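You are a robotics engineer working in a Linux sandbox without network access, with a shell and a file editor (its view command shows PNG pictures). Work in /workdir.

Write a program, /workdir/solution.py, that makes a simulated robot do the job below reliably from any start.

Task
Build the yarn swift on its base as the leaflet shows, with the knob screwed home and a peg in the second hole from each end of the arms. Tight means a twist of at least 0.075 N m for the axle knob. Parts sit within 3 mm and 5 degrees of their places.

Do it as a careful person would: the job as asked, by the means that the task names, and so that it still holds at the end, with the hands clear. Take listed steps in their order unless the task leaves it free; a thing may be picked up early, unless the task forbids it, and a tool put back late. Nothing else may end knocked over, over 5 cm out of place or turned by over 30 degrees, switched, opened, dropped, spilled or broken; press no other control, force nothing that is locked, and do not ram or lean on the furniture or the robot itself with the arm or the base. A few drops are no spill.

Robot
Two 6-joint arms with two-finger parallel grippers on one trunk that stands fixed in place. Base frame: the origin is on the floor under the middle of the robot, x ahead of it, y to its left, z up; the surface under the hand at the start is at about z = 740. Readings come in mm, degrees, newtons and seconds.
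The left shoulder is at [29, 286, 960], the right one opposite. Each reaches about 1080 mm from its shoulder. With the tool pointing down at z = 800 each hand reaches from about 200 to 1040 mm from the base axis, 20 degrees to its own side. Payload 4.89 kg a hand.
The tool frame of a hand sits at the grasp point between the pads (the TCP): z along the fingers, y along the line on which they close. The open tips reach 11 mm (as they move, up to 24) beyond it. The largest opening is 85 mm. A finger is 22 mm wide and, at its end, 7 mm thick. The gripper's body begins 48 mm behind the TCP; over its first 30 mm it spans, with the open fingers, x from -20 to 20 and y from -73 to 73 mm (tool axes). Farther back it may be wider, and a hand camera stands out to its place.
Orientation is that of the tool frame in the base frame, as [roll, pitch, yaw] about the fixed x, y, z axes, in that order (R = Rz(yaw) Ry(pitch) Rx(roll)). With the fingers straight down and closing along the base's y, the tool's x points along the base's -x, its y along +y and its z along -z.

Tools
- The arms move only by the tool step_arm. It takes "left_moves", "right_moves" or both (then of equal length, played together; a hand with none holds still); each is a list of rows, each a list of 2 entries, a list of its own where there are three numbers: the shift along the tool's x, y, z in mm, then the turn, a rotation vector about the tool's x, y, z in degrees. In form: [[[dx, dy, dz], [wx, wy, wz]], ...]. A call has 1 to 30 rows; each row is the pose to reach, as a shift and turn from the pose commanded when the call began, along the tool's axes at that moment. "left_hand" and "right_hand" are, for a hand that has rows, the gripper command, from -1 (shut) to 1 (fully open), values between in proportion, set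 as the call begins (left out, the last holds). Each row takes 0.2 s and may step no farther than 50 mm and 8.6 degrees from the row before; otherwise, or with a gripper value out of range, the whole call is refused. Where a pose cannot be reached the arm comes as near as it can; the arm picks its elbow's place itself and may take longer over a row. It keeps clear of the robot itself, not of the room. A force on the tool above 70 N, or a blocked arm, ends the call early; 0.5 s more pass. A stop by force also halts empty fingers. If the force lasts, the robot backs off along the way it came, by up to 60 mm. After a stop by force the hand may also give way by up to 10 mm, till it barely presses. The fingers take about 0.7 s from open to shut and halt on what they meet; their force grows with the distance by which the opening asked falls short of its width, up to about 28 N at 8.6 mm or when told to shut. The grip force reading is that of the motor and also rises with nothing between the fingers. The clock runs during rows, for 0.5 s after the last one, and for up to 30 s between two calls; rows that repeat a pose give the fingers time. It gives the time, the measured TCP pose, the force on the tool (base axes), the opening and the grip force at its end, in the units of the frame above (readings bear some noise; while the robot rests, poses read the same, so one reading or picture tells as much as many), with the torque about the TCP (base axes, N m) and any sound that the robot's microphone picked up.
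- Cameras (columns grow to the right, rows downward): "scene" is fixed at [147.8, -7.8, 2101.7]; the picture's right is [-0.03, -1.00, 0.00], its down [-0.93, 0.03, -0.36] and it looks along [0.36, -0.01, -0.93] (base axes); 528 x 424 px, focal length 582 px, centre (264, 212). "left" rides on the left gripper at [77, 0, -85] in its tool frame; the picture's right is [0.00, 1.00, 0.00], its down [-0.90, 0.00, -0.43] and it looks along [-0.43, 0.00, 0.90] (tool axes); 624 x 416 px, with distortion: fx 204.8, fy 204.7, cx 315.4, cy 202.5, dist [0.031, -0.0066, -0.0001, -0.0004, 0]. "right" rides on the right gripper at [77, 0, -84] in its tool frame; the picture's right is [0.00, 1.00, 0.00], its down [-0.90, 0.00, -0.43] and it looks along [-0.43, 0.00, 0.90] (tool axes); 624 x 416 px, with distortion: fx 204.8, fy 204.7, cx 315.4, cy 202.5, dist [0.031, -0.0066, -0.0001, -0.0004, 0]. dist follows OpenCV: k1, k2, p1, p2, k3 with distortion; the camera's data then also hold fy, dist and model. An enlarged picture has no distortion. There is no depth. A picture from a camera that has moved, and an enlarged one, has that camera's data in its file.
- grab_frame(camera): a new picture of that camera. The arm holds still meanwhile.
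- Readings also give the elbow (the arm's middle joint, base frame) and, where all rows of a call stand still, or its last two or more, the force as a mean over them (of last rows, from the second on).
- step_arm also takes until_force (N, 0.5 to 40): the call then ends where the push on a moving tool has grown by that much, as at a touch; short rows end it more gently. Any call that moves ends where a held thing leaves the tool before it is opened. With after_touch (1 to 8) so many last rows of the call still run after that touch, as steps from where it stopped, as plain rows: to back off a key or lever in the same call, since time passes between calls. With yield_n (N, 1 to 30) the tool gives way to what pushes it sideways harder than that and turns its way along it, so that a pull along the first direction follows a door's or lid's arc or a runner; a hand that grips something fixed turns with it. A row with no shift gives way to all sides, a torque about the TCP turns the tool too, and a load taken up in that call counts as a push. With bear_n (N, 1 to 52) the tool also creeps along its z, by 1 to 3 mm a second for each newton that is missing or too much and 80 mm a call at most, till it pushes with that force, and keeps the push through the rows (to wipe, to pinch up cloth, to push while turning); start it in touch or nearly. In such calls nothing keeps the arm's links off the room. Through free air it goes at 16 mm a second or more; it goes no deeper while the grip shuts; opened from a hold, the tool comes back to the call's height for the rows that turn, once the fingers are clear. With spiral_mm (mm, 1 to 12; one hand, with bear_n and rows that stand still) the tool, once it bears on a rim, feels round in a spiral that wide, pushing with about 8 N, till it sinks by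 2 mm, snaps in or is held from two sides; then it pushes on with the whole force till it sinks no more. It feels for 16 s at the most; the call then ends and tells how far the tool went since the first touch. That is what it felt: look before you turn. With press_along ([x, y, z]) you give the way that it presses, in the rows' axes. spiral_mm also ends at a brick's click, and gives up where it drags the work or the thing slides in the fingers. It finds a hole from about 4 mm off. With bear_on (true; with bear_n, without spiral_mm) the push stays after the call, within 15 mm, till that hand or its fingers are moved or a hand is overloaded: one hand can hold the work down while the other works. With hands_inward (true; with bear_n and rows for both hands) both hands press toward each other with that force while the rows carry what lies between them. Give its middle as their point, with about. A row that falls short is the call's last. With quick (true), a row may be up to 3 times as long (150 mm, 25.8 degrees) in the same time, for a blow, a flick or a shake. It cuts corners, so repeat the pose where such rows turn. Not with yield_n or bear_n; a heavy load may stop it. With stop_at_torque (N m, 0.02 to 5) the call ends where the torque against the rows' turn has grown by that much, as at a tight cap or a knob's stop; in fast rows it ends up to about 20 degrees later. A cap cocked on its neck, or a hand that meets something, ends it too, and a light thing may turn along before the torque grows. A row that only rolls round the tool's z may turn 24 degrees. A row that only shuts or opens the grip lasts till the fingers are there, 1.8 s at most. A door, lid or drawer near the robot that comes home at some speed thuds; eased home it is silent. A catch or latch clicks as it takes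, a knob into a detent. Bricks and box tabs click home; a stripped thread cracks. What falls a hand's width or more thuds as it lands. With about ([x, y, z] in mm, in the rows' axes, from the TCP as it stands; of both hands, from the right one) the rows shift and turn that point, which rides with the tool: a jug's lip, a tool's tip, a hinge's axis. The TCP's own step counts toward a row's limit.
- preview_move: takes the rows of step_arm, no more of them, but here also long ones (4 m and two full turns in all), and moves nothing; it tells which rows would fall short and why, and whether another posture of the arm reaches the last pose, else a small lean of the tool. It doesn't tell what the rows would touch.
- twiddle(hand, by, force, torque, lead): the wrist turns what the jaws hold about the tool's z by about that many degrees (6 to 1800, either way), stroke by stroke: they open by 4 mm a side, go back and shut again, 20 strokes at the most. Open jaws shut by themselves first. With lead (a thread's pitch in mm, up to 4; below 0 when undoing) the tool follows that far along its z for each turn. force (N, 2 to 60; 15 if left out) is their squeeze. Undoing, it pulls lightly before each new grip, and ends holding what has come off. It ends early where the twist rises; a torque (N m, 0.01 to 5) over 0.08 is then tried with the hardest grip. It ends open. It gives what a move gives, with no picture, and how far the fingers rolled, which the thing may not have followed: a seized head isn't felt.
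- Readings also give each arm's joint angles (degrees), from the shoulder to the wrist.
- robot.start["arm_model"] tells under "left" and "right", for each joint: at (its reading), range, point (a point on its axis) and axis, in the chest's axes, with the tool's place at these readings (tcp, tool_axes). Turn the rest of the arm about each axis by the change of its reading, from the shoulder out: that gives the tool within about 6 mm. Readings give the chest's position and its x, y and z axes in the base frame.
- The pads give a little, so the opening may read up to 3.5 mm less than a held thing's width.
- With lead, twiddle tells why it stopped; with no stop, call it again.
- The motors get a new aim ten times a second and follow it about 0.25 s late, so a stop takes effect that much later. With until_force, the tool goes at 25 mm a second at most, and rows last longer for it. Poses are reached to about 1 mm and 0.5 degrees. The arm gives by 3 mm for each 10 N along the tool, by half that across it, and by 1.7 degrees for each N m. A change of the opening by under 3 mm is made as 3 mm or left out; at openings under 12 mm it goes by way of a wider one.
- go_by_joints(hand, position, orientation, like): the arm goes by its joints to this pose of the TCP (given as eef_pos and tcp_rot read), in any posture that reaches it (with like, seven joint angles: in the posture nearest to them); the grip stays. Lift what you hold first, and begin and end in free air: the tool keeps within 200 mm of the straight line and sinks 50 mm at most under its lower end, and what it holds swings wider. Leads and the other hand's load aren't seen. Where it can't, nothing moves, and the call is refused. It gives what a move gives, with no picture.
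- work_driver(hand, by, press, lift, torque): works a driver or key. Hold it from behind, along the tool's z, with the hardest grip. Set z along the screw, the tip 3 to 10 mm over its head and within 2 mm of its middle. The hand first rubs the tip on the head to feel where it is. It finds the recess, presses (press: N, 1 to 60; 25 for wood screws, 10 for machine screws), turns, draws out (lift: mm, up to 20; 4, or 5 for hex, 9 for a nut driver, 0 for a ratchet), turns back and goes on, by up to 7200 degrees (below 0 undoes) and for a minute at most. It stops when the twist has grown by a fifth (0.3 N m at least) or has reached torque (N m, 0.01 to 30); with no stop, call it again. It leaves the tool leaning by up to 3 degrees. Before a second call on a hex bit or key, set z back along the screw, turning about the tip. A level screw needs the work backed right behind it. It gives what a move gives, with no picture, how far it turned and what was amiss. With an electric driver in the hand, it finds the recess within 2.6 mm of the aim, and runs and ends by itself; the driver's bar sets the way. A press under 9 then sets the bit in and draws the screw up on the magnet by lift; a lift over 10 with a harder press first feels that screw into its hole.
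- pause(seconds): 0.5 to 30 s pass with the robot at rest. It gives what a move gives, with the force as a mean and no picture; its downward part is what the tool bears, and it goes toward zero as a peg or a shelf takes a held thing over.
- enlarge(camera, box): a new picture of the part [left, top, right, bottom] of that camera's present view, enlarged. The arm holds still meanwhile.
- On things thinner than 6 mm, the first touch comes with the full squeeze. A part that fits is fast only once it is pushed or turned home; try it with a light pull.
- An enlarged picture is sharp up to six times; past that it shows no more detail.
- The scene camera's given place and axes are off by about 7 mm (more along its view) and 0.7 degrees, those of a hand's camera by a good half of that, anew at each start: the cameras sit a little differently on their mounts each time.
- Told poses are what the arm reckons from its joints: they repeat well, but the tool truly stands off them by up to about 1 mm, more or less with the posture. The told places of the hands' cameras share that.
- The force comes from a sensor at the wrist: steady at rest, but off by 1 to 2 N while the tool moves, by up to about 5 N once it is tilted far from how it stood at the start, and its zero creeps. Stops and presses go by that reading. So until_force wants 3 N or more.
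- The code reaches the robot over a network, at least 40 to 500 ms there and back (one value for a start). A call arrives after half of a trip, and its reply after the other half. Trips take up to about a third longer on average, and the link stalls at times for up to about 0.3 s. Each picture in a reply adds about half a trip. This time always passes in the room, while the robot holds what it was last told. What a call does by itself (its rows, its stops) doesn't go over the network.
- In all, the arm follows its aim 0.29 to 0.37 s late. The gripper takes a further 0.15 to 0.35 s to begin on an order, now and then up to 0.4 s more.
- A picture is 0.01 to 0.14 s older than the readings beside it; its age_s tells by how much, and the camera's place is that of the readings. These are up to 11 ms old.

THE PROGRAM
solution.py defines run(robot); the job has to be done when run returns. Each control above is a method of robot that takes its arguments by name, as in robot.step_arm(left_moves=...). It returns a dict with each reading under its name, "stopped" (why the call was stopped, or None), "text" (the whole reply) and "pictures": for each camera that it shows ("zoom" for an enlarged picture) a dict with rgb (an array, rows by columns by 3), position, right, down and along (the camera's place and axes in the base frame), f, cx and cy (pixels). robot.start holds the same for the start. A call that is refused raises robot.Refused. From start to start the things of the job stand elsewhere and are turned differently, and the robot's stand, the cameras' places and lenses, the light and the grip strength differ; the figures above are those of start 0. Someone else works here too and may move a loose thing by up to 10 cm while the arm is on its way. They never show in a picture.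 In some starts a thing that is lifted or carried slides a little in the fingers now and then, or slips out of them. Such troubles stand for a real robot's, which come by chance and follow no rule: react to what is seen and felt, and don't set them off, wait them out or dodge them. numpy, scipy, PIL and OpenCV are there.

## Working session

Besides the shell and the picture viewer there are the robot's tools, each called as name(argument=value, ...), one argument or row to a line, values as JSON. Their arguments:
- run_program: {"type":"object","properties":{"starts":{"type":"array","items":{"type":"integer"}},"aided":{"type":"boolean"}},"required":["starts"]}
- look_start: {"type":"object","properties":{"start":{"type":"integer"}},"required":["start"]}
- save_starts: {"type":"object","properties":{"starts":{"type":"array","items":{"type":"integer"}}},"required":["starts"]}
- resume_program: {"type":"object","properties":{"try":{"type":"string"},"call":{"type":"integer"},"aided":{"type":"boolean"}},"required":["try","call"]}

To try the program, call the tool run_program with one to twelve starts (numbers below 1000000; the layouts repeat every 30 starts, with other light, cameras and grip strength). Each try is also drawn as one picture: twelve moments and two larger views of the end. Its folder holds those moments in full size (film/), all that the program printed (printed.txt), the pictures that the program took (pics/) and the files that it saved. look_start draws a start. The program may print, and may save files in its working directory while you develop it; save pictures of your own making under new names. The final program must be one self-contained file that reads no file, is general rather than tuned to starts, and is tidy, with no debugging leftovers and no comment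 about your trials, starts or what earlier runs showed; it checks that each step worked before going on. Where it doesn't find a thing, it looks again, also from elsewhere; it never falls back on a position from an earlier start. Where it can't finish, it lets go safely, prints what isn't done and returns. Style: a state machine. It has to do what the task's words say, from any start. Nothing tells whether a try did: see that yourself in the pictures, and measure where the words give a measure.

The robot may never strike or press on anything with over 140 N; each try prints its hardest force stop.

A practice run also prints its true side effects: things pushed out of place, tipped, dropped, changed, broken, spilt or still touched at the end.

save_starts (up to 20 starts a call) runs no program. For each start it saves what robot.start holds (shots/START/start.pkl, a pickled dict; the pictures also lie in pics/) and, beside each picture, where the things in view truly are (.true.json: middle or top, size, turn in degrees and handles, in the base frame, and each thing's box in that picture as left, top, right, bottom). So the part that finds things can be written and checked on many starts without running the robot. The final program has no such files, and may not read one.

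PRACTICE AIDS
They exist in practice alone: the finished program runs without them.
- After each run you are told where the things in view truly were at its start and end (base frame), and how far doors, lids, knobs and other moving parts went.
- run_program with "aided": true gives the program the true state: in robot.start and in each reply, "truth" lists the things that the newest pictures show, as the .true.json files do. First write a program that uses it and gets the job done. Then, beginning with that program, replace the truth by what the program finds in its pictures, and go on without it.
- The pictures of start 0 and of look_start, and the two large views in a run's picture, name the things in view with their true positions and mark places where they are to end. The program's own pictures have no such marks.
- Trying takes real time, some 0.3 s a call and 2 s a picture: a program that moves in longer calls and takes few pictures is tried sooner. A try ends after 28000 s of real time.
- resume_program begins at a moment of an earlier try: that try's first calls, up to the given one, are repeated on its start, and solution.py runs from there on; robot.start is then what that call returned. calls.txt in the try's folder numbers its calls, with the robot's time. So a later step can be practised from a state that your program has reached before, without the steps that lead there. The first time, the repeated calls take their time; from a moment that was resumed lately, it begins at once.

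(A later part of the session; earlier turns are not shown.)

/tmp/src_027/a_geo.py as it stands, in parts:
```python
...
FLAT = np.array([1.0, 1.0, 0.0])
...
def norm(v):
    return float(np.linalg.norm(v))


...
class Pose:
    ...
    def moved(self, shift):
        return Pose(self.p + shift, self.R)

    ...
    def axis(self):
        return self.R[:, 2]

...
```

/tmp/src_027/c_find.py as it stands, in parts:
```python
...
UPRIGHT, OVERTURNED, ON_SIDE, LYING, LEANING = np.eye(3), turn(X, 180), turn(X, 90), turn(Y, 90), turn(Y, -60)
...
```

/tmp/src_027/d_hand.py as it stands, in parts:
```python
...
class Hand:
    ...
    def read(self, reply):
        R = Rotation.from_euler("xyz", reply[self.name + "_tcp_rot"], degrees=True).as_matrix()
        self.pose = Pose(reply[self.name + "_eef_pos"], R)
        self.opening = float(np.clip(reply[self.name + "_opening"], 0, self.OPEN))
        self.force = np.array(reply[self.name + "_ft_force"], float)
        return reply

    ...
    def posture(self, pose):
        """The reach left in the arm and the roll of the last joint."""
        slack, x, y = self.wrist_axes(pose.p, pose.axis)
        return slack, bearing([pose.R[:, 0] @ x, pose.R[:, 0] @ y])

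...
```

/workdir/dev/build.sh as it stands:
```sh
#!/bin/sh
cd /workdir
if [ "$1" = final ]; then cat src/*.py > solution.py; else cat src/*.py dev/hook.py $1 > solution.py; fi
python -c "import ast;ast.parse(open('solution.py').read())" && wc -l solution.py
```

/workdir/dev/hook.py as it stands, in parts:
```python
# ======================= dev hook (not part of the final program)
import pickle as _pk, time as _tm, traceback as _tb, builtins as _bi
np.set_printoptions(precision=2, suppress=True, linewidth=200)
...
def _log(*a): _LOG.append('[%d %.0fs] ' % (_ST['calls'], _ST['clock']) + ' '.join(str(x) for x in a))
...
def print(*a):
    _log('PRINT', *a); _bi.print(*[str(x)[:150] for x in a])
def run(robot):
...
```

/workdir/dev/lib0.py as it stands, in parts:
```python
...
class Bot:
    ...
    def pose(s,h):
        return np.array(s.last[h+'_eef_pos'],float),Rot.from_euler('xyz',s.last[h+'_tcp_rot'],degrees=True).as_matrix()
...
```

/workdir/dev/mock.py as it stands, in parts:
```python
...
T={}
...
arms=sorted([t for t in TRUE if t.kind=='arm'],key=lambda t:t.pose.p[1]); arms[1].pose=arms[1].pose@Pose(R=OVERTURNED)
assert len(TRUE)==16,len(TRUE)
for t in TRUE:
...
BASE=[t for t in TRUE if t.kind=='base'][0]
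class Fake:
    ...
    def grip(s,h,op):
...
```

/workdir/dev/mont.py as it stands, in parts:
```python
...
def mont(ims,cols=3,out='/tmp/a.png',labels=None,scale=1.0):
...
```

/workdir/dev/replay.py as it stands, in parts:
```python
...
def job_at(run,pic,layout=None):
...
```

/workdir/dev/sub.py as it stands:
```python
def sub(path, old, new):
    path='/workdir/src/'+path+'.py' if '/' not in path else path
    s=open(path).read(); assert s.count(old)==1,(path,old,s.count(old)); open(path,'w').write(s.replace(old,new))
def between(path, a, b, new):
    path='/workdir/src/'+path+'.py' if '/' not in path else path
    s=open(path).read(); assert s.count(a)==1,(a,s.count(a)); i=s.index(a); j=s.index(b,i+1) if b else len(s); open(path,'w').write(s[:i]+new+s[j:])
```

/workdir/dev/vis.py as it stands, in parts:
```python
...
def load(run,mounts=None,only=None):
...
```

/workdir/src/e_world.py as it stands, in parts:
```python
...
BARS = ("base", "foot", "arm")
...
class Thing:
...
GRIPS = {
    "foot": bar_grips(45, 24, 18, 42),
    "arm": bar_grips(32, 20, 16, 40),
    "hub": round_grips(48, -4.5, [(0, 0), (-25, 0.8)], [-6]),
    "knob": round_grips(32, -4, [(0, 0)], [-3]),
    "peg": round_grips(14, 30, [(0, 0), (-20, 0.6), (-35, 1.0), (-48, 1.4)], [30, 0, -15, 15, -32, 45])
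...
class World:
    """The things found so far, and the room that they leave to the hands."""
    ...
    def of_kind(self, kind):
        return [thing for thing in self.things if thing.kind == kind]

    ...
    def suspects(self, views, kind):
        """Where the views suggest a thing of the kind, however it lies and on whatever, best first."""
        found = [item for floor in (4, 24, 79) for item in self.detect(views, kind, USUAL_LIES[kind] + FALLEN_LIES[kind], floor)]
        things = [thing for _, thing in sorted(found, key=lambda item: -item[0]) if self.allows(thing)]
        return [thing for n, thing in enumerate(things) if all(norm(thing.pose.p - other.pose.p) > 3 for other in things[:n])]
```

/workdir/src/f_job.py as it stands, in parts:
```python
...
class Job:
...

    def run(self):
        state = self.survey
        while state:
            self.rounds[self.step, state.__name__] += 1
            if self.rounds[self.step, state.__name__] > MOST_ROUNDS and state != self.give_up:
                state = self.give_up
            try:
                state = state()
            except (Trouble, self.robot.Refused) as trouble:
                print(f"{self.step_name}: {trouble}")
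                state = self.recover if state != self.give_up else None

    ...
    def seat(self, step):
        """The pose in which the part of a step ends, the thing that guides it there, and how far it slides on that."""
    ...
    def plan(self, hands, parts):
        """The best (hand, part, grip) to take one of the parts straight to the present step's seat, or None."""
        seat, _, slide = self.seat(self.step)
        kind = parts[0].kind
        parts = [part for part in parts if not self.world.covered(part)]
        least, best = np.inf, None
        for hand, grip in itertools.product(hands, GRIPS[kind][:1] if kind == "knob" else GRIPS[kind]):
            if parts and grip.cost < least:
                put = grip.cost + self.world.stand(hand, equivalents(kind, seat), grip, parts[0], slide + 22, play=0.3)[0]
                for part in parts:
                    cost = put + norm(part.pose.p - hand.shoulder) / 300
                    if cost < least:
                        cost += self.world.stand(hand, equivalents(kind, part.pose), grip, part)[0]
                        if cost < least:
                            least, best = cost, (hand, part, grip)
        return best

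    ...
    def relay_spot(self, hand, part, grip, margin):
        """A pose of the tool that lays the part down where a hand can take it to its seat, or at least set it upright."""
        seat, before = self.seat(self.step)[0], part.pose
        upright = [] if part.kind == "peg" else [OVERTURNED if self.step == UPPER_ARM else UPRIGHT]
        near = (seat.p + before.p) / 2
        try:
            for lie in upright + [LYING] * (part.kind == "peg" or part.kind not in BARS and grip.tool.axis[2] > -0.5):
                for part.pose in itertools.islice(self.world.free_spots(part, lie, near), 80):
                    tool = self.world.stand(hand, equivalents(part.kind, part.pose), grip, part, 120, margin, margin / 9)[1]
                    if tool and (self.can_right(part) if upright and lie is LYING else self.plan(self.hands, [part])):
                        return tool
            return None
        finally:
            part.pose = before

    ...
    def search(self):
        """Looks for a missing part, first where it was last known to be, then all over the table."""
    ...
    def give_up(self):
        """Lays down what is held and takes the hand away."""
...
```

```bash
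cd /workdir && cat > /tmp/e2.py <<'EOF'
exec(open('dev/sub.py').read())
sub('f_job','''        near = (seat.p + before.p) / 2
        try:
            for lie in upright + [LYING] * (part.kind == "peg" or part.kind not in BARS and grip.tool.axis[2] > -0.5):''',
'''        held_from_top = grip.tool.axis[2] < -0.5
        lying = [] if part.kind in BARS or (upright and held_from_top) else [LYING]
        near = (seat.p + before.p) / 2
        try:
            for lie in upright + lying:''')
sub('f_job','''            except (Trouble, self.robot.Refused) as trouble:''','''            except Exception as trouble:''')
sub('f_job','''    def run(self):
        state = self.survey''','''    def run(self):
        """Whatever goes wrong in a state leads to recover, and too many rounds in a step to give_up."""
        state = self.survey''')
EOF
python /tmp/e2.py
python - <<'EOF'
s=open('/workdir/dev/mock.py').read()
s=s.replace("TRUE=[]\n","""EXTRA={13:[('swift base',(802,100,786),-90),('arm board',(805,433,746),-85),('fittings board',(768,-221,754),-86)],15:[('swift base',(802,100,786),-90),('fittings board',(782,-220,754),-90)]}
for n,c,y in EXTRA.get(start,[]):
    if not any(k[0]==n for k in T): T[n,c]=dict(yaw=y)
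TRUE=[]
""",1)
s=s.replace("assert len(TRUE)==16,len(TRUE)","assert len(TRUE)==16,sorted(T)")
open('/workdir/dev/mock.py','w').write(s)
s=open('/workdir/dev/hook.py').read()
s=s.replace("    _log('PRINT', *a);","    if _sys.exception() and not isinstance(_sys.exception(), Trouble): _log('BUG', _tb.format_exc()); _bi.print('BUG', _tb.format_exc()[-400:])\n    _log('PRINT', *a);")
s=s.replace("import pickle as _pk,","import sys as _sys, pickle as _pk,")
open('/workdir/dev/hook.py','w').write(s)
EOF
dev/build.sh && (python dev/mock.py 13 1 > /tmp/m1.txt 2>&1 & python dev/mock.py 15 2 > /tmp/m2.txt 2>&1; wait); tail -n 5 /tmp/m1.txt /tmp/m2.txt | cut -c1-900
```

```text
1926 solution.py
==> /tmp/m1.txt <==
The yarn swift is built.
13 1 cpu 88 collisions 0 unreachable 0 set_down 1 turn 1 hand_over 0 push 0

==> /tmp/m2.txt <==
The yarn swift is built.
15 2 cpu 91 collisions 0 unreachable 0 set_down 1 turn 1 hand_over 0 push 0
```

```bash
cd /workdir && python - <<'EOF'
import json,glob
for s in range(20):
    T={}
    for f in glob.glob('shots/%d/pics/*.true.json'%s):
        d=json.load(open(f))
        for t in (d if isinstance(d,list) else d['things']): T[t['name']]=t['centre']
    b=T.get('swift base'); 
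    print(s,b,[ (k,[round(T[k][0]-b[0]),round(T[k][1]-b[1])]) for k in ('arm board','fittings board') if k in T and b])
EOF
grep -n "knob" runs/028_start166/log.txt | grep refit | cut -c1-220 | tail; grep -n "twiddle" runs/028_start166/log.txt | cut -c1-400
```

```text
0 [652.0, -50.0, 786.0] [('arm board', [-5, 333]), ('fittings board', [-32, -324])]
1 [652.0, -50.0, 786.0] [('arm board', [0, 270]), ('fittings board', [-21, -320])]
2 [752.0, -100.0, 786.0] [('arm board', [16, 351]), ('fittings board', [-19, -335])]
3 [652.0, -50.0, 786.0] [('arm board', [7, 364]), ('fittings board', [-48, -305])]
4 [702.0, 100.0, 786.0] [('arm board', [14, 338]), ('fittings board', [-10, -291])]
5 [702.0, 0.0, 786.0] [('arm board', [3, 367]), ('fittings board', [-31, -324])]
6 [652.0, -100.0, 786.0] [('arm board', [2, 355]), ('fittings board', [-36, -311])]
7 [652.0, -50.0, 786.0] [('arm board', [3, 340]), ('fittings board', [-41, -317])]
8 [652.0, 50.0, 786.0] [('arm board', [-6, 293]), ('fittings board', [-20, -320])]
9 [652.0, 50.0, 786.0] [('arm board', [14, 346]), ('fittings board', [-44, -326])]
10 [802.0, 0.0, 786.0] [('arm board', [-17, 273]), ('fittings board', [-34, -309])]
11 [752.0, 100.0, 786.0] [('arm board', [4, 335]), ('fittings board', [-20, -320])]
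12 [702.0, -100.0, 786.0] [('arm board', [27, 352]), ('fittings board', [-44, -300])]
13 [802.0, 100.0, 786.0] [('arm board', [3, 333])]
14 None []
15 [802.0, 100.0, 786.0] [('arm board', [-3, 319]), ('fittings board', [-20, -320])]
16 [752.0, 0.0, 786.0] [('arm board', [-4, 316]), ('fittings board', [-31, -315])]
17 [752.0, -100.0, 786.0] [('arm board', [8, 298]), ('fittings board', [-17, -312])]
18 [702.0, 0.0, 786.0] [('arm board', [-8, 351]), ('fittings board', [-19, -317])]
19 [602.0, -50.0, 786.0] [('arm board', [-9, 340]), ('fittings board', [-24, -338])]
80:[161 322s]   refit knob True s0.82 n211 [0.81, 0.81, 0.81, 0.82, 0.82, 0.81, 0.82, 0.82, 0.82, 0.81] [ 620.66 -358.83  758.89] y1.4 ax[-0.  0.] d [ 0.42 -0.73  0.57] T[-0.3  0.2  0.9] y-90.0 t0
83:[163 326s]   refit knob True s0.82 n97  [ 620.75 -358.53  758.82] y1.4 ax[-0.1 -0. ] d [ 0.09  0.29 -0.07] T[-0.3  0.5  0.8] y-90.0 t0
100:[193 548s]   refit knob True s0.81 n212 [0.82, 0.81] [751.76   0.   830.79] y86.2 ax[-0.  0.] d [-0.65 -0.13  0.87] T[0.8 0.  0.8] y-55.0 t0
277:[445 1024s]   refit knob True s0.63 n218 [0.63, 0.63] [751.62  -0.01 830.67] y85.9 ax[-0.  0.] d [0.36 0.21 0.61] T[-0.4  1.   0.7] y-55.0 t0
95:[182 430s]   . twiddle {'hand': 'right', 'by': 1080, 'force': 15, 'torque': 0.12, 'lead': np.float64(1.25)} [751.2, -0.6, 855.2] F [-1.8, 0.2, 0.3] T [-0.02, -0.26, 0.02] op 47.6  ['fingers rolled: 1050.0', 'strokes: 7']
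96:[183 496s]   . twiddle {'hand': 'right', 'by': 1080, 'force': 15, 'torque': 0.12, 'lead': np.float64(1.25)} [751.1, -0.1, 853.9] F [-1.3, 0.2, 0.3] T [-0.01, -0.21, 0.0] op 47.6  ['fingers rolled: 900.0', 'strokes: 6']
97:[184 533s]   . twiddle {'hand': 'right', 'by': 1080, 'force': 15, 'torque': 0.12, 'lead': np.float64(1.25)} [750.6, -0.1, 854.1] F [-1.8, -0.2, 0.7] T [0.05, -0.26, 0.02] op 46.8 the twist at the wrist rose to the torque asked for ['fingers rolled: 201.0', 'strokes: 4']
```

```bash
cd /workdir && cat > /tmp/shift.sh <<'EOF'
#!/bin/bash
# layout seed bx by
PUT="d=np.array([$3,$4,0])-BASE.pose.p*FLAT
for t in TRUE: t.pose=t.pose.moved(d)" python dev/mock.py $1 $2 2>&1 | tail -n 4 | cut -c1-200 | sed "s/^/[$1 $3 $4] /"
EOF
chmod +x /tmp/shift.sh
( /tmp/shift.sh 3 11 802 -100; /tmp/shift.sh 5 12 602 100;  /tmp/shift.sh 2 13 852 0;  /tmp/shift.sh 12 17 802 -50 ) > /tmp/s1.txt 2>&1 &
( /tmp/shift.sh 6 14 602 -100; /tmp/shift.sh 9 15 552 0;  /tmp/shift.sh 12 16 802 150;  /tmp/shift.sh 2 18 802 -150 ) > /tmp/s2.txt 2>&1 ; wait; cat /tmp/s1.txt /tmp/s2.txt
```

```text
[3 802 -100] The yarn swift is built.
[3 802 -100] 3 11 cpu 92 collisions 0 unreachable 0 set_down 0 turn 1 hand_over 0 push 0
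[5 602 100] The yarn swift is built.
[5 602 100] 5 12 cpu 113 collisions 0 unreachable 0 set_down 0 turn 1 hand_over 0 push 0
[2 852 0] Not done: knob, peg 1, peg 2, peg 3, peg 4, yarn rest 1, yarn rest 2, yarn rest 3, yarn rest 4
[2 852 0] 2 13 cpu 211 collisions 0 unreachable 0 set_down 0 turn 0 hand_over 0 push 12
[12 802 -50] The yarn swift is built.
[12 802 -50] 12 17 cpu 74 collisions 0 unreachable 0 set_down 0 turn 1 hand_over 0 push 0
[6 602 -100] The yarn swift is built.
[6 602 -100] 6 14 cpu 103 collisions 0 unreachable 0 set_down 0 turn 1 hand_over 0 push 0
[9 552 0] The yarn swift is built.
[9 552 0] 9 15 cpu 93 collisions 0 unreachable 0 set_down 0 turn 1 hand_over 0 push 0
[12 802 150] The yarn swift is built.
[12 802 150] 12 16 cpu 75 collisions 0 unreachable 0 set_down 0 turn 1 hand_over 0 push 0
[2 802 -150] The yarn swift is built.
[2 802 -150] 2 18 cpu 94 collisions 0 unreachable 0 set_down 0 turn 2 hand_over 0 push 0
```

```bash
cd /workdir && grep -h "calibrate True" runs/*start{14,44,74}/log.txt | head -2 | cut -c1-150; cat > /tmp/t2.py <<'EOF'
for f in ('vis','scene','replay'): exec(open('dev/%s.py'%f).read())
J=job_at('028_start166',100)
print([h.shoulder for h in J.hands])
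for bx,by in ((802,0),(802,50),(802,100),(852,0),(852,50),(852,100),(902,100)):
    out=[]
    for h in J.hands:
        tool=Pose([bx,by,830])@GRIPS['knob'][0].tool
        out.append([round(h.posture(tool.moved(r*Z))[0]) for r in (0,9,16,34,60)])
    print(bx,by,out,tool.p[2])
EOF
python /tmp/t2.py; grep -n "==" /tmp/mock/log_2_13.txt | sed -n 28,45p | cut -c1-100
```

```text
[13 24s]   calibrate True [0.68] [802.02 -99.39 749.81] y90.2 ax[-0.1  0. ] [ 5.82 -3.06 -6.89] [0.3  0.04 0.35] cast [-0.04  0.03]
[28 57s]   calibrate True [0.67] [ 801.95 -100.05  751.35] y90.1 ax[ 0. -0.] [ 1.34  0.98 -1.65] [0.29 0.4  0.49] cast [-0.01  0.05]
[array([ 60. , 420. , 959.9]), array([  60. , -420. ,  959.9])]
802 0 [[63, 62, 60, 57, 51], [63, 62, 60, 57, 51]] 849.1771528292419
802 50 [[87, 85, 84, 80, 74], [38, 36, 35, 31, 25]] 849.1771528292419
802 100 [[108, 106, 105, 101, 94], [10, 9, 7, 4, -2]] 849.1771528292419
852 0 [[20, 18, 17, 13, 8], [20, 18, 17, 13, 8]] 849.1771528292419
852 50 [[42, 40, 39, 35, 30], [-5, -6, -7, -11, -16]] 849.1771528292419
852 100 [[62, 60, 59, 55, 49], [-31, -33, -34, -37, -42]] 849.1771528292419
902 100 [[15, 14, 13, 9, 3], [-73, -75, -76, -79, -84]] 849.1771528292419
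73:[146 192s] == upper arm insert left pic 51
75:[147 194s] == upper arm release left pic 51
76:[150 197s] == upper arm check left pic 51
78:[154 201s] == knob choose left pic 53
79:[155 208s] == knob inspect right pic 53
81:[159 213s] == knob choose right pic 55
82:[159 213s] == knob push right pic 55
85:[165 224s] == knob search right pic 55
95:[181 240s] == knob choose right pic 63
96:[181 240s] == knob inspect right pic 63
98:[185 242s] == knob choose right pic 65
99:[185 242s] == knob push right pic 65
102:[191 254s] == knob search right pic 65
112:[207 270s] == knob choose right pic 73
113:[207 270s] == knob inspect right pic 73
115:[211 272s] == knob choose right pic 75
116:[211 272s] == knob push right pic 75
119:[217 283s] == knob search right pic 75
```

```bash
cd /workdir && python - <<'EOF'
import glob,re
rows=[]
for f in sorted(glob.glob('runs/02[0-8]*/log.txt')):
    st=''
    for l in open(f):
        if '==' in l: st=l.split('==')[1].strip()
        m=re.search(r'settle x(\d).*miss \[(.*?)\] \[(.*?)\] slack/roll \[\s*(\S+)\s+(\S+)\s*\]',l)
        if m: rows.append((float(m[4]),m[1],m[2],m[3],f.split('/')[1],st))
rows.sort()
print(len(rows))
for r in rows[:25]: print(r)
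EOF
```

```text
635
(13.85, '3', '0.78 0.07 0.29', '-0.08  0.01 -0.09', '024_start74', 'upper arm align left pic 48')
(18.68, '2', '-0.14 -0.16  0.01', ' 0.01 -0.16  0.19', '020_start44', 'upper arm align left pic 46')
(30.0, '3', '-0.3   0.73 -0.27', '-0.08  0.29  0.03', '020_start44', 'peg 2 align right pic 75')
(34.12, '1', '-0.04 -0.08 -0.46', '0.   0.11 0.32', '024_start74', 'peg 2 align right pic 77')
(34.92, '3', ' 0.24 -0.31  0.04', ' 0.22  0.1  -0.17', '024_start78', 'yarn rest 1 align right pic 104')
(35.8, '3', ' 0.18  0.47 -0.08', ' 0.   -0.23  0.11', '028_start157', 'yarn rest 2 align right pic 113')
(36.87, '3', '-0.44 -0.37 -0.51', '0.14 0.04 0.03', '021_start66', 'yarn rest 1 align right pic 104')
(36.89, '3', '0.39 0.19 0.06', '-0.16 -0.12 -0.17', '028_start152', 'yarn rest 2 align right pic 138')
(37.03, '2', '-0.11 -0.05  0.4 ', '-0.08  0.26  0.13', '020_start44', 'yarn rest 2 align right pic 120')
(38.18, '1', '-0.05  0.08  0.33', '-0.01  0.    0.07', '024_start74', 'cross foot align left pic 21')
(38.38, '1', ' 0.01 -0.23 -0.44', ' 0.02  0.21 -0.02', '021_start71', 'peg 3 align right pic 86')
(39.39, '3', '-0.17 -0.01 -0.34', '-0.13 -0.17 -0.18', '027_start131', 'peg 3 align right pic 95')
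(41.29, '1', '0.03 0.05 0.06', '-0.15 -0.06  0.08', '027_start131', 'yarn rest 1 align right pic 117')
(42.34, '1', ' 0.19  0.18 -0.15', ' 0.05 -0.1   0.22', '020_start44', 'cross foot align left pic 19')
(43.6, '1', '-0.04  0.22 -0.3 ', '0.05 0.15 0.  ', '027_start129', 'yarn rest 2 align right pic 113')
(43.82, '3', '-0.1   0.51 -0.37', '-0.04 -0.12  0.01', '027_start137', 'yarn rest 1 align left pic 108')
(43.87, '1', ' 0.23 -0.05  0.05', '-0.07 -0.1   0.21', '020_start39', 'yarn rest 2 align right pic 111')
(44.26, '1', '0.14 0.17 0.53', '-0.04 -0.13 -0.2 ', '027_start127', 'yarn rest 1 align right pic 139')
(44.46, '2', ' 0.18 -0.1  -0.14', '-0.18  0.06  0.04', '020_start48', 'yarn rest 3 align right pic 122')
(45.09, '1', ' 0.1   0.21 -0.16', ' 0.11 -0.23  0.15', '027_start127', 'yarn rest 2 align right pic 148')
(45.16, '1', '0.01 0.26 0.  ', ' 0.04  0.18 -0.01', '021_start71', 'hub align right pic 30')
(45.17, '3', ' 0.32 -0.11  0.11', '-0.13  0.07  0.09', '021_start64', 'peg 2 align right pic 77')
(45.27, '1', '-0.15 -0.11  0.56', '0.06 0.11 0.13', '027_start131', 'knob align right pic 66')
(45.46, '3', '0.4  0.18 0.3 ', '-0.05  0.18 -0.08', '028_start166', 'peg 2 align right pic 77')
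(45.61, '3', '-0.13  0.38 -0.05', ' 0.04 -0.25 -0.07', '021_start70', 'yarn rest 1 align right pic 127')
```

```bash
cd /workdir && python - <<'EOF'
exec(open('dev/sub.py').read())
sub('f_job','grip, parts[0], slide + 22, play=0.3)[0]','grip, parts[0], slide + 22, margin=9, play=0.3)[0]')
EOF
dev/build.sh
( /tmp/shift.sh 2 13 852 0;  /tmp/shift.sh 12 17 852 -50; /tmp/shift.sh 3 19 852 100 ) > /tmp/s1.txt 2>&1 &
( /tmp/shift.sh 6 14 852 -100; /tmp/shift.sh 9 15 852 50 ) > /tmp/s2.txt 2>&1 ; wait; cat /tmp/s1.txt /tmp/s2.txt
```

```text
1926 solution.py
[2 852 0] The yarn swift is built.
[2 852 0] 2 13 cpu 72 collisions 0 unreachable 0 set_down 0 turn 1 hand_over 0 push 0
[12 852 -50] The yarn swift is built.
[12 852 -50] 12 17 cpu 81 collisions 0 unreachable 0 set_down 0 turn 1 hand_over 0 push 0
[3 852 100] The yarn swift is built.
[3 852 100] 3 19 cpu 79 collisions 0 unreachable 0 set_down 1 turn 1 hand_over 0 push 0
[6 852 -100] The yarn swift is built.
[6 852 -100] 6 14 cpu 97 collisions 0 unreachable 0 set_down 0 turn 2 hand_over 0 push 0
[9 852 50] The yarn swift is built.
[9 852 50] 9 15 cpu 83 collisions 0 unreachable 0 set_down 1 turn 1 hand_over 0 push 0
```

```bash
cd /workdir && grep -l "Not done" runs/02[1-8]*/log.txt | while read f; do echo "$f $(grep 'Not done' $f | cut -c1-60) | $(grep suspects $f | tail -1 | sed 's/.*TRUTH//' | cut -c1-250)"; done; cat dev/x_drop.py; cat dev/t_cover.py | head -50
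```

```text
runs/021_start60/log.txt [183 621s] PRINT Not done: cross foot, hub, lower arm, upper |  [([676.0, 244.0, 760.0], 8.0, 0)]
runs/026_start102/log.txt [563 1399s] PRINT Not done: peg 4, yarn rest 1, yarn rest 2, |  [([779.0, -340.0, 807.0], -84.0, 0), ([793.0, -194.0, 858.0], -67.0, 0), ([758.0, -256.0, 747.0], 137.0, 90), ([795.0, -10.0, 858.0], -79.0, 0)]
runs/026_start105/log.txt [592 1458s] PRINT Not done: peg 1, peg 2, peg 3, peg 4, yarn |  [([1048.0, -143.0, 747.0], 169.0, 90), ([898.0, -198.0, 807.0], -90.0, 0), ([898.0, -244.0, 807.0], -90.0, 0), ([898.0, -290.0, 807.0], -90.0, 0)]
runs/026_start90/log.txt [486 927s] PRINT Not done: knob, peg 1, peg 2, peg 3, peg 4, |  [([636.0, -205.0, 756.0], -136.0, 90)]
runs/026_start91/log.txt [561 1317s] PRINT Not done: peg 4, yarn rest 1, yarn rest 2, |  [([490.0, 140.0, 757.0], 170.0, 87), ([698.0, 71.0, 858.0], -32.0, 0), ([746.0, -62.0, 771.0], -161.0, 90), ([772.0, -99.0, 858.0], -17.0, 0)]
runs/026_start93/log.txt [317 786s] PRINT Not done: upper arm, knob, peg 1, peg 2, pe |  [([681.0, 100.0, 756.0], -33.0, 153), ([658.0, 382.0, 758.0], 1.0, 180)]
runs/026_start95/log.txt [1220 2928s] PRINT Not done: yarn rest 2, yarn rest 3, yarn  |  [([678.0, 128.0, 826.0], -141.0, 0), ([668.0, -390.0, 755.0], 159.0, 0), ([704.0, -278.0, 755.0], -81.0, 0), ([733.0, -373.0, 755.0], -131.0, 0)]
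runs/026_start98/log.txt [883 2201s] PRINT Not done: peg 3, peg 4, yarn rest 1, yarn  |  [([744.0, -44.0, 858.0], -76.0, 0), ([724.0, -248.0, 814.0], -59.0, 27), ([743.0, 140.0, 858.0], -55.0, 0), ([795.0, 150.0, 747.0], -12.0, 90)]
runs/026_start99/log.txt [817 1907s] PRINT Not done: yarn rest 1, yarn rest 2, yarn r |  [([578.0, -237.0, 755.0], -88.0, 0), ([651.0, -61.0, 771.0], -118.0, 0), ([648.0, -210.0, 755.0], -8.0, 0), ([642.0, -338.0, 755.0], 31.0, 0)]
runs/027_start123/log.txt [791 3402s] PRINT Not done: yarn rest 1, yarn rest 2, yarn r |  [([494.0, -397.0, 765.0], -79.0, 0)]
runs/027_start133/log.txt [457 928s] PRINT Not done: hub, lower arm, upper arm, knob,  | 
# dev only: lets the load go in the first carry of chosen steps
_rng = np.random.default_rng(); _DROPPED = collections.Counter(); _LEFT = {}
_mv = Hand.move
def _move(s, poses, step=40.0, opening=None):
    j = _ST['job']
    if j.step >= _END: raise KeyboardInterrupt
    if s.load and _DROPPED[j.step] < _STEPS.get(j.step, 0) and _ST['state'] == 'align':
        left = _LEFT.setdefault(j.step, _rng.choice([_rng.uniform(0, 90), _rng.uniform(30, 420)])); last = s.aim; path = []
        for p in poses:
            n = int(norm(p.p - last.p) / 40) + 1
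            path += [Pose(last.p + (p.p - last.p) * k / n, turn(turn_of(p.R @ last.R.T), k / n) @ last.R) for k in range(1, n + 1)]; last = p
        d = np.cumsum([norm(b.p - a.p) for a, b in zip([s.aim] + path, path)])
        if d[-1] > left or _LEFT.get((j.step, 'n'), 0) >= 1:
            k = max(min(int(np.searchsorted(d, left)), len(path) - 1) - 2, 0); _DROPPED[j.step] += 1; _LEFT.clear()
            if k: s.follow(path[:k])
            s.follow(path[k:k + 4], opening=s.opening + 12); s.set_opening(0)
            _log('  DROP', j.step_name, s.pose.p); raise Trouble('dropped')
        _LEFT[j.step] -= d[-1]; _LEFT[j.step, 'n'] = 1
    return _mv(s, poses, step, opening)
Hand.move = _move
def _custom(job):
    try: job.run()
    except KeyboardInterrupt: print('END OF TEST')
_pr = print
def print(*a):
    if 'dropped' in str(a[0]) or 'no grip' in str(a[0]): _log('PRINT', *a)
    else: _pr(*a)
# coverage of grips and pushes for random placements on the trays
exec(open('dev/vis.py').read()); exec(open('dev/scene.py').read())
kind=sys.argv[1]; N=int(sys.argv[2]); rng=np.random.default_rng(int(sys.argv[3]) if len(sys.argv)>3 else 0); C=collections.Counter(); t0=time.time()
order=['foot','hub','arm','knob','peg','rest']
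for n in range(N):
    L=rng.choice([0,1,2,3,4,5,6,7,8,9,10,11]); W,R,H=world(L)
    W.things=[t for t in W.things if t.kind not in order[:order.index(kind)]]
    part=W.of_kind(kind)[rng.integers(len(W.of_kind(kind)))]; p0=part.pose
    if kind=='peg': W.things=[t for t in W.things if t.kind!='peg' or t is part]
    while True:
        Rm=turn(Z,rng.uniform(0,360) if kind not in BARS else p0.yaw+rng.normal(0,6))@(LYING if kind=='peg' else UPRIGHT)
        p=p0.p*FLAT+rng.normal(0,45,3)*FLAT; pose=Pose(p+(748.3-(part.shape.skin@Rm.T)[:,2].min())*Z,Rm); pts=pose(part.shape.skin)
        tray=W.of_kind('arm tray' if kind in BARS else 'fittings tray')[0]
        if tray.shape.distance(tray.pose.local([p+744*Z]))[0]<0 and min(x.shape.distance(x.pose.local(pts)).min() for x in W.things if x is not part)>0: break
    part.pose=pose; loose=[t for t in W.things if t.kind in GRIPS]
    can=lambda:any(W.stand(h,equivalents(kind,part.pose),g,part)[1] for h in H for g in GRIPS[kind])
    if can(): r='grip'
    else:
        s=W.push(H,part,loose)
        if s:
            part.pose=s[3].pose; r='push>grip' if can() else 'push>?'; part.pose=pose
        else:
            nb=[o for o in loose if o is not part and overlap(part,o)>-22 and o.pose.p[2]<775]
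            r='neighbour' if any(W.push(H,o,loose) for o in nb) else 'NONE'
    C[r]+=1
    if r in('NONE','neighbour','push>?'): draw(W,[part.skin],part.pose.p,'/tmp/cov_%s_%d_%s.png'%(kind,n,r[:2]),1.5)
print(kind,dict(C),'%.0fs'%(time.time()-t0))
```

```bash
cd /workdir && grep -n "DROP\|suspects\|search\|refit peg" runs/026_start91/log.txt | sed -n '/DROP peg 4/,$p' | head -14 | cut -c1-260; echo; grep -n "DROP\|suspects\|search\|refit peg" runs/026_start98/log.txt | sed -n '/DROP peg 3/,$p' | head -14 | cut -c1-260; cat dev/vis.py dev/mont.py | head -50
```

```text
389:[840 2102s]   DROP peg 3 [764.4 181.6 982.2]
392:[841 2104s] == peg 3 search left pic 317
393:[845 2112s]   suspects peg [793.63 149.19 746.92] y77.6 ax[12.2 56. ] TRUTH [([744.0, -44.0, 858.0], -76.0, 0), ([724.0, -248.0, 814.0], -59.0, 27), ([743.0, 140.0, 858.0], -55.0, 0), ([795.0, 150.0, 747.0], -12.0, 90)]
394:[849 2122s]   refit peg True s0.58 n170 [0.58, 0.57, 0.58, 0.58, 0.49, 0.53, 0.34, 0.36, 0.34, 0.33, 0.58, 0.57, 0.46, 0.46, 0.45, 0.44, 0.49, 0.43] [793.25 149.44 747.17] y-13.5 ax[12.1 56. ]v d [-0.38  0.25  0.25] T[-1.7 -0.6  0.2] y-12.0 t90
397:[853 2129s]   refit peg True s0.61 n177 [0.61, 0.61, 0.61, 0.61, 0.55, 0.55, 0.35, 0.37, 0.61, 0.47, 0.46, 0.5] [793.33 149.73 746.31] y-16.0 ax[12.3 55.9]v d [ 0.08  0.28 -0.87] T[-1.7 -0.3 -0.7] y-12.0 t90
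400:[858 2148s]   refit peg False s0.18 n218 [0.12, 0.12, 0.12, 0.12, 0.12, 0.12, 0.12, 0.13, 0.14, 0.13, 0.12, 0.12, 0.17, 0.14, 0.13, 0.18, 0.17] [761.15 -81.48 833.  ] y118.8 ax[ 26.8 -50.2]v d [-5.69 12.87  1.79] T[ 17.1 -37.5 -25. ] y-76.0 t0
401:[858 2148s] == peg 3 search right pic 325
402:[862 2153s]   suspects peg [744.39 -43.31 807.95] y-0.0 ax[-0. -0.] TRUTH [([744.0, -44.0, 858.0], -76.0, 0), ([724.0, -248.0, 814.0], -59.0, 27), ([743.0, 140.0, 858.0], -55.0, 0), ([795.0, 150.0, 747.0], -12.0, 90)]
403:[866 2164s]   refit peg False s0.49 n74 [0.41, 0.49, 0.25, 0.21, 0.16, 0.25] [744.01 -43.31 810.86] y-0.0 ax[-0.1 -0.1] d [-0.38  0.    2.91] T[  0.    0.7 -47.1] y-76.0 t0
404:[870 2169s]   suspects peg [786.95 134.42 761.4 ] y-101.1 ax[12. 56.]v TRUTH [([744.0, -44.0, 858.0], -76.0, 0), ([724.0, -248.0, 814.0], -59.0, 27), ([743.0, 140.0, 858.0], -55.0, 0), ([795.0, 150.0, 747.0], -12.0, 90)]
405:[874 2179s]   refit peg True s0.59 n241 [0.59, 0.59, 0.59, 0.59, 0.42, 0.45, 0.45, 0.48, 0.44, 0.45, 0.59, 0.59, 0.47, 0.5, 0.56, 0.55, 0.59, 0.59] [793.23 155.16 753.96] y-102.1 ax[-12. -56.] d [ 6.28 20.74 -7.44] T[-1.8  5.2  7. ] y-12.0 t90
406:[879 2190s]   suspects peg [768.61 -96.71 811.57] y-0.0 ax[ 0. -0.]; [ 738.15 -293.37  777.17] y-91.2 ax[ -1.  -57.3]; [783.29 144.83 767.12] y75.7 ax[10.2 56.2] TRUTH [([744.0, -44.0, 858.0], -76.0, 0), ([724.0, -248.0, 814.0], -59.0, 27), ([743.0, 140.0,
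407:[883 2201s]   refit peg True s0.67 n55 [0.67, 0.67, 0.15, 0.15, 0.65, 0.42] [767.99 -96.84 811.91] y0.0 ax[0.1 0. ] d [-0.62 -0.12  0.34] T[ 24.  -52.8 -46.1] y-76.0 t0
import sys,pickle,glob,time
sys.path.insert(0,'/workdir/dev')
from mont import mont
from PIL import Image
for f in sorted(glob.glob('/workdir/src/*.py')): exec(compile(open(f).read(),f,'exec'))
np.set_printoptions(precision=2,suppress=True,linewidth=200)
def load(run,mounts=None,only=None):
    S=pickle.load(open(glob.glob('/workdir/runs/%s*/shots.pkl'%run)[0],'rb'))
    mounts=mounts or {'left':Pose(),'right':Pose()}
    V=[]
    for i,s in enumerate(S):
        if s['hand']=='scene' or (only is not None and i not in only): V.append(None);continue
        if 'jpg' in s: s['rgb']=cv2.imdecode(s['jpg'],1)
        v=View(s,Pose(*s['pose']),s.get('opening',85),Pose(*s['mount']) if 'mount' in s else mounts[s['hand']],np.array(s.get('cast',np.zeros(2))));v.tool=Pose(*s['pose']);v.s=s;v.tag=s['tag'];v.truth=s.get('truth');v.hand=s['hand']
        V.append(v)
    return V,mounts
def overlay(v,items,k=2,crop=None,others=()):
    im=cv2.resize(np.clip(v.rgb,0,255).astype(np.uint8),None,fx=k,fy=k,interpolation=cv2.INTER_CUBIC)
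    allp=[]
    for shape,pose in items:
        s=EdgeSearch(v,shape,pose,1.5,others)
        if not len(s.points): continue
        g,w=s.misfit(pose,0.3)
        for p,ww in zip((s.pixels+0.5)*k-0.5,w):
            cv2.circle(im,(int(round(p[0]*16)),int(round(p[1]*16))),20,(0,255,0) if ww>0.4 else (255,0,0),-1,cv2.LINE_AA,4);allp.append(p)
    im=Image.fromarray(im)
    if crop is not None:
        P,w,h=crop;c=(v.project(np.array(P,float))+0.5)*k
        im=im.crop((int(c[0]-w/2),int(c[1]-h/2),int(c[0]+w/2),int(c[1]+h/2)))
    return im
def ps(p): return '%s yaw %.2f ax %s'%(p.p,p.yaw,np.degrees(p.axis[:2]))
import sys,pickle,glob
from PIL import Image,ImageDraw
def mont(ims,cols=3,out='/tmp/a.png',labels=None,scale=1.0):
    w=int(max(i.width for i in ims)*scale);h=int(max(i.height for i in ims)*scale)
    rows=(len(ims)+cols-1)//cols
    M=Image.new('RGB',(w*cols,h*rows))
    for k,i in enumerate(ims):
        i=i.resize((int(i.width*scale),int(i.height*scale)),Image.LANCZOS) if scale!=1 else i.copy()
        if labels: ImageDraw.Draw(i).text((4,4),str(labels[k]),fill=(255,255,0))
        M.paste(i,((k%cols)*w,(k//cols)*h))
    M.save(out)
if __name__=='__main__':
    S=pickle.load(open(sys.argv[1]+'/shots.pkl','rb'))
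    import cv2
    for x in S:
        if 'jpg' in x: x['rgb']=cv2.imdecode(x['jpg'],1)
    idx=eval(sys.argv[2]) if len(sys.argv)>2 else range(len(S))
    mont([Image.fromarray(S[i]['rgb']) for i in idx],int(sys.argv[3]) if len(sys.argv)>3 else 3,labels=['%d %s'%(i,S[i].get('tag','')) for i in idx],scale=float(sys.argv[4]) if len(sys.argv)>4 else 1)
```

```bash
cd /workdir && cat > /tmp/f.py <<'EOF'
exec(open('dev/vis.py').read())
# find search pictures that show fallen pegs, list truth
for run in sorted(glob.glob('runs/02[1-8]*/shots.pkl')):
    S=pickle.load(open(run,'rb')); seen={}
    for i,s in enumerate(S):
        if s['tag'].endswith('search') and s['tag'].startswith('peg') and s.get('truth'):
            for t in s['truth']:
                if t['name']=='skein peg' and t['tilt']>5:
                    seen.setdefault((tuple(np.round(np.array(t['centre'])/4)*4),t['tilt']),[]).append(i)
    for k,v in seen.items(): print(run.split('/')[1],[int(x) for x in k[0]],k[1],v[:12])
EOF
python /tmp/f.py
```

```text
026_start102 [760, -256, 748] 90 [125, 126, 127, 128, 142, 143, 144, 145]
026_start105 [1048, -144, 748] 90 [112, 113, 114, 115, 116, 117, 118, 119, 120, 121, 122, 123]
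026_start91 [716, -160, 748] 90 [108, 109, 110, 111, 126, 127, 128, 129]
026_start91 [744, -64, 772] 90 [126, 127, 128, 129, 155, 156, 157, 158]
026_start91 [488, 140, 756] 87 [155, 156, 157, 158]
026_start95 [840, -84, 748] 90 [122, 123, 124, 125, 139, 140, 141, 142, 143, 144, 145, 146]
026_start95 [792, -296, 776] 90 [139, 140, 141, 142, 143, 144, 145, 146, 147, 148, 149, 150]
026_start95 [560, -72, 748] 90 [324, 325, 326, 327]
026_start95 [624, -112, 748] 90 [333, 334, 335, 336, 337, 338, 339, 340]
026_start95 [628, -112, 748] 90 [361, 362, 363, 364, 365, 366, 367, 368]
026_start95 [632, -136, 748] 90 [377, 378, 379, 380]
026_start98 [808, -24, 748] 90 [119, 120, 121, 122, 123, 124, 125, 126, 140, 141, 142, 143]
026_start98 [728, -248, 816] 24 [140, 141, 142, 143]
026_start98 [724, -248, 816] 27 [155, 156, 157, 158, 159, 160, 161, 162, 163, 164, 165, 166]
026_start98 [796, 152, 748] 90 [317, 318, 319, 320, 325, 326, 327, 328, 329, 330, 331, 332]
026_start99 [544, 112, 760] 103 [197, 198, 199, 200]
026_start99 [488, 0, 748] 90 [211, 212, 213, 214]
026_start99 [584, -152, 748] 90 [211, 212, 213, 214]
027_start128 [604, -120, 748] 90 [95, 96, 97, 98, 99, 100, 101, 102]
027_start128 [592, -120, 748] 90 [110, 111, 112, 113, 114, 115, 116, 117]
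```

```bash
cd /workdir && cat > /tmp/f.py <<'EOF'
exec(open('dev/vis.py').read())
ims=[];lab=[]
for run,idx in (('026_start95',[139,141,143]),('026_start98',[140,155,157])):
    V,_=load(run,only=idx)
    for i in idx: ims.append(Image.fromarray(V[i].rgb.astype(np.uint8))); lab.append('%s %d'%(run,i))
mont(ims,3,labels=lab)
EOF
python /tmp/f.py
```

```text
(no output)
```

View /tmp/a.png

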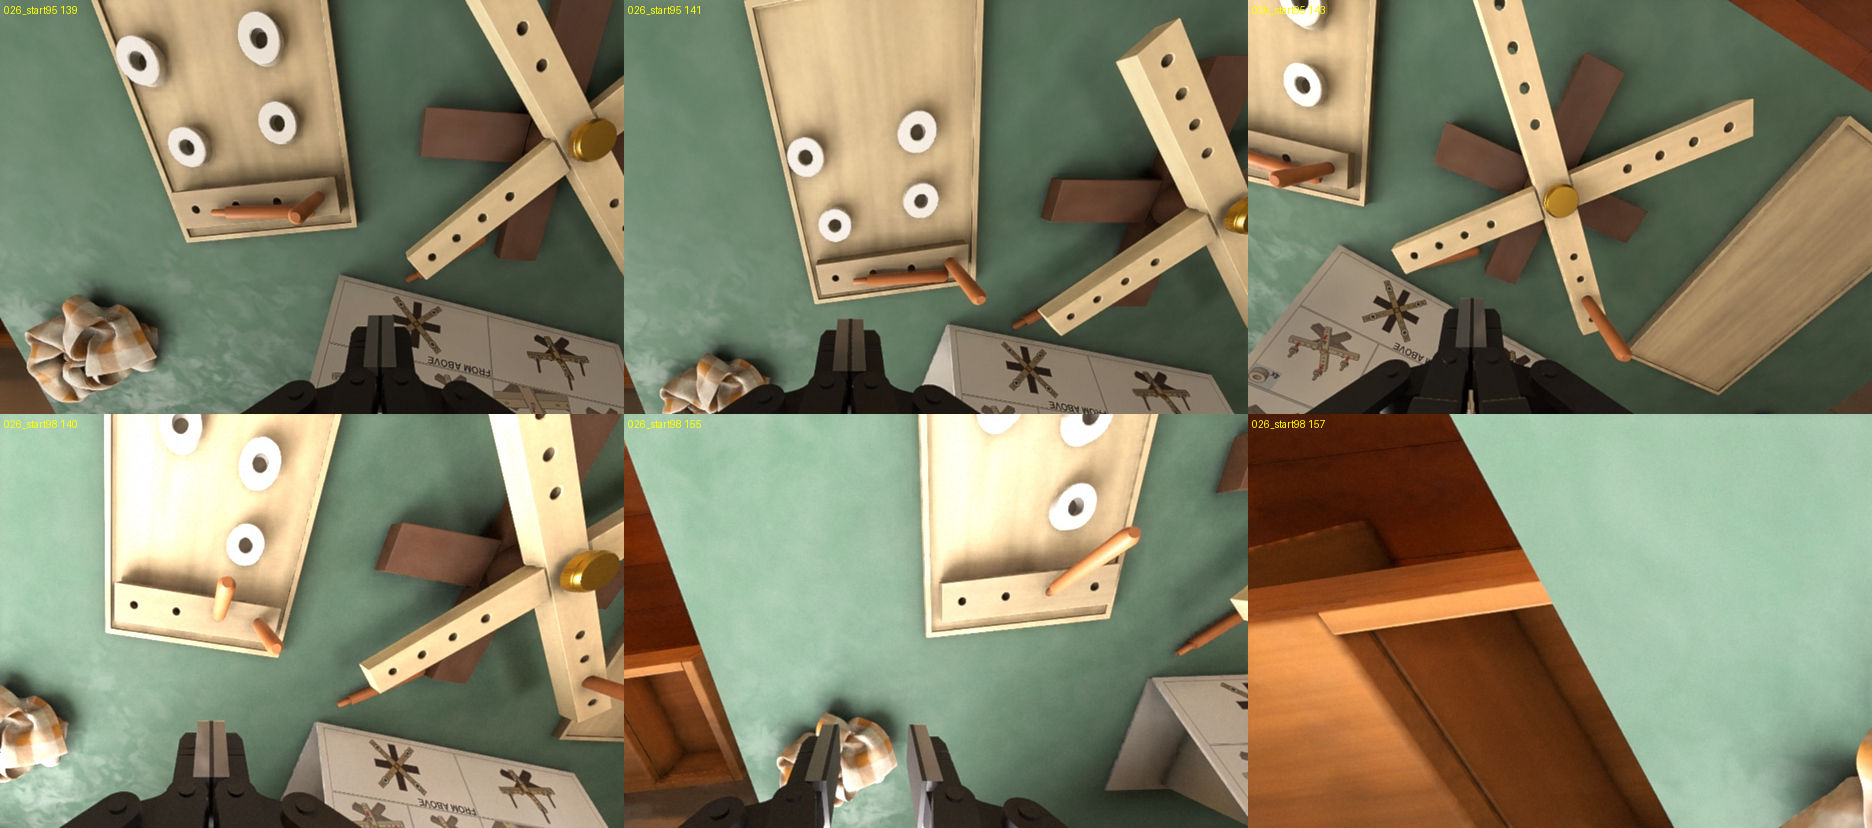

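```bash
cd /workdir && cat > dev/t_peg.py <<'EOF'
for f in ('vis','scene','replay'): exec(open('dev/%s.py'%f).read())
CASES=[('026_start102',125),('026_start102',142),('026_start91',108),('026_start91',126),('026_start91',155),('026_start95',122),('026_start95',139),('026_start95',141),('026_start95',143),('026_start95',324),('026_start95',333),('026_start98',119),('026_start98',140),('026_start98',155),('026_start99',197),('026_start99',211),('027_start128',95),('027_start128',110)]
for run,i in CASES:
    V,_=load(run,only=[i,i+1]); views=V[i:i+2]
    W=World(); W.things=[Thing(k,Pose(p,R)) for k,p,R in views[0].s['world']]; W.table=W.of_kind('base')[0].pose.p[2]-12
    truth=[t for v in views for t in v.truth if t['name']=='skein peg']
    lost={tuple(t['centre']):t['tilt'] for t in truth if all(norm(np.array(t['centre'])-k.pose.p)>8 for k in W.of_kind('peg'))}
    t0=time.time(); sus=W.suspects(views,'peg')
    out=[]
    for c,tilt in lost.items():
        d=[norm(np.array(c)-s.pose.p) for s in sus]
        out.append((c,tilt,'rank %d err %.0f'%(np.argmin(d),min(d)) if d else None))
    print(run,i,len(sus),out,'%.0fs'%(time.time()-t0),flush=True)
EOF
python dev/t_peg.py
```

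```text
026_start102 125 1 [((758.0, -256.0, 747.0), 90, 'rank 0 err 2')] 6s
026_start102 142 1 [((779.0, -340.0, 807.0), 0, 'rank 0 err 1')] 6s
026_start91 108 2 [((716.0, -162.0, 747.0), 90, 'rank 0 err 1')] 6s
026_start91 126 1 [((746.0, -62.0, 771.0), 90, 'rank 0 err 1')] 6s
026_start91 155 4 [((490.0, 140.0, 757.0), 87, 'rank 0 err 1')] 6s
026_start95 122 2 [((842.0, -84.0, 747.0), 90, 'rank 0 err 0')] 5s
026_start95 139 0 [((791.0, -296.0, 775.0), 90, None)] 6s
026_start95 141 0 [((791.0, -296.0, 775.0), 90, None)] 6s
026_start95 143 0 [((791.0, -296.0, 775.0), 90, None)] 6s
026_start95 324 3 [((829.0, -30.0, 858.0), 0, 'rank 2 err 292'), ((560.0, -70.0, 747.0), 90, 'rank 0 err 1'), ((735.0, 127.0, 858.0), 0, 'rank 2 err 285'), ((791.0, -296.0, 775.0), 90, 'rank 2 err 323')] 7s
026_start95 333 0 [((829.0, -30.0, 858.0), 0, None), ((626.0, -112.0, 747.0), 90, None), ((735.0, 127.0, 858.0), 0, None), ((791.0, -296.0, 775.0), 90, None)] 6s
026_start98 119 1 [((808.0, -22.0, 747.0), 90, 'rank 0 err 4')] 6s
026_start98 140 1 [((726.0, -248.0, 815.0), 24, 'rank 0 err 251'), ((808.0, -22.0, 747.0), 90, 'rank 0 err 2')] 6s
026_start98 155 4 [((724.0, -248.0, 814.0), 27, 'rank 0 err 424')] 6s
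026_start99 197 1 [((545.0, 113.0, 759.0), 103, 'rank 0 err 2')] 7s
026_start99 211 6 [((490.0, 1.0, 747.0), 90, 'rank 1 err 1'), ((584.0, 161.0, 858.0), 0, 'rank 0 err 186'), ((585.0, -153.0, 747.0), 90, 'rank 4 err 2'), ((766.0, 134.0, 858.0), 0, 'rank 0 err 2')] 6s
027_start128 95 2 [((603.0, -119.0, 747.0), 90, 'rank 0 err 0')] 6s
027_start128 110 1 [((591.0, -120.0, 747.0), 90, 'rank 0 err 0')] 6s
```

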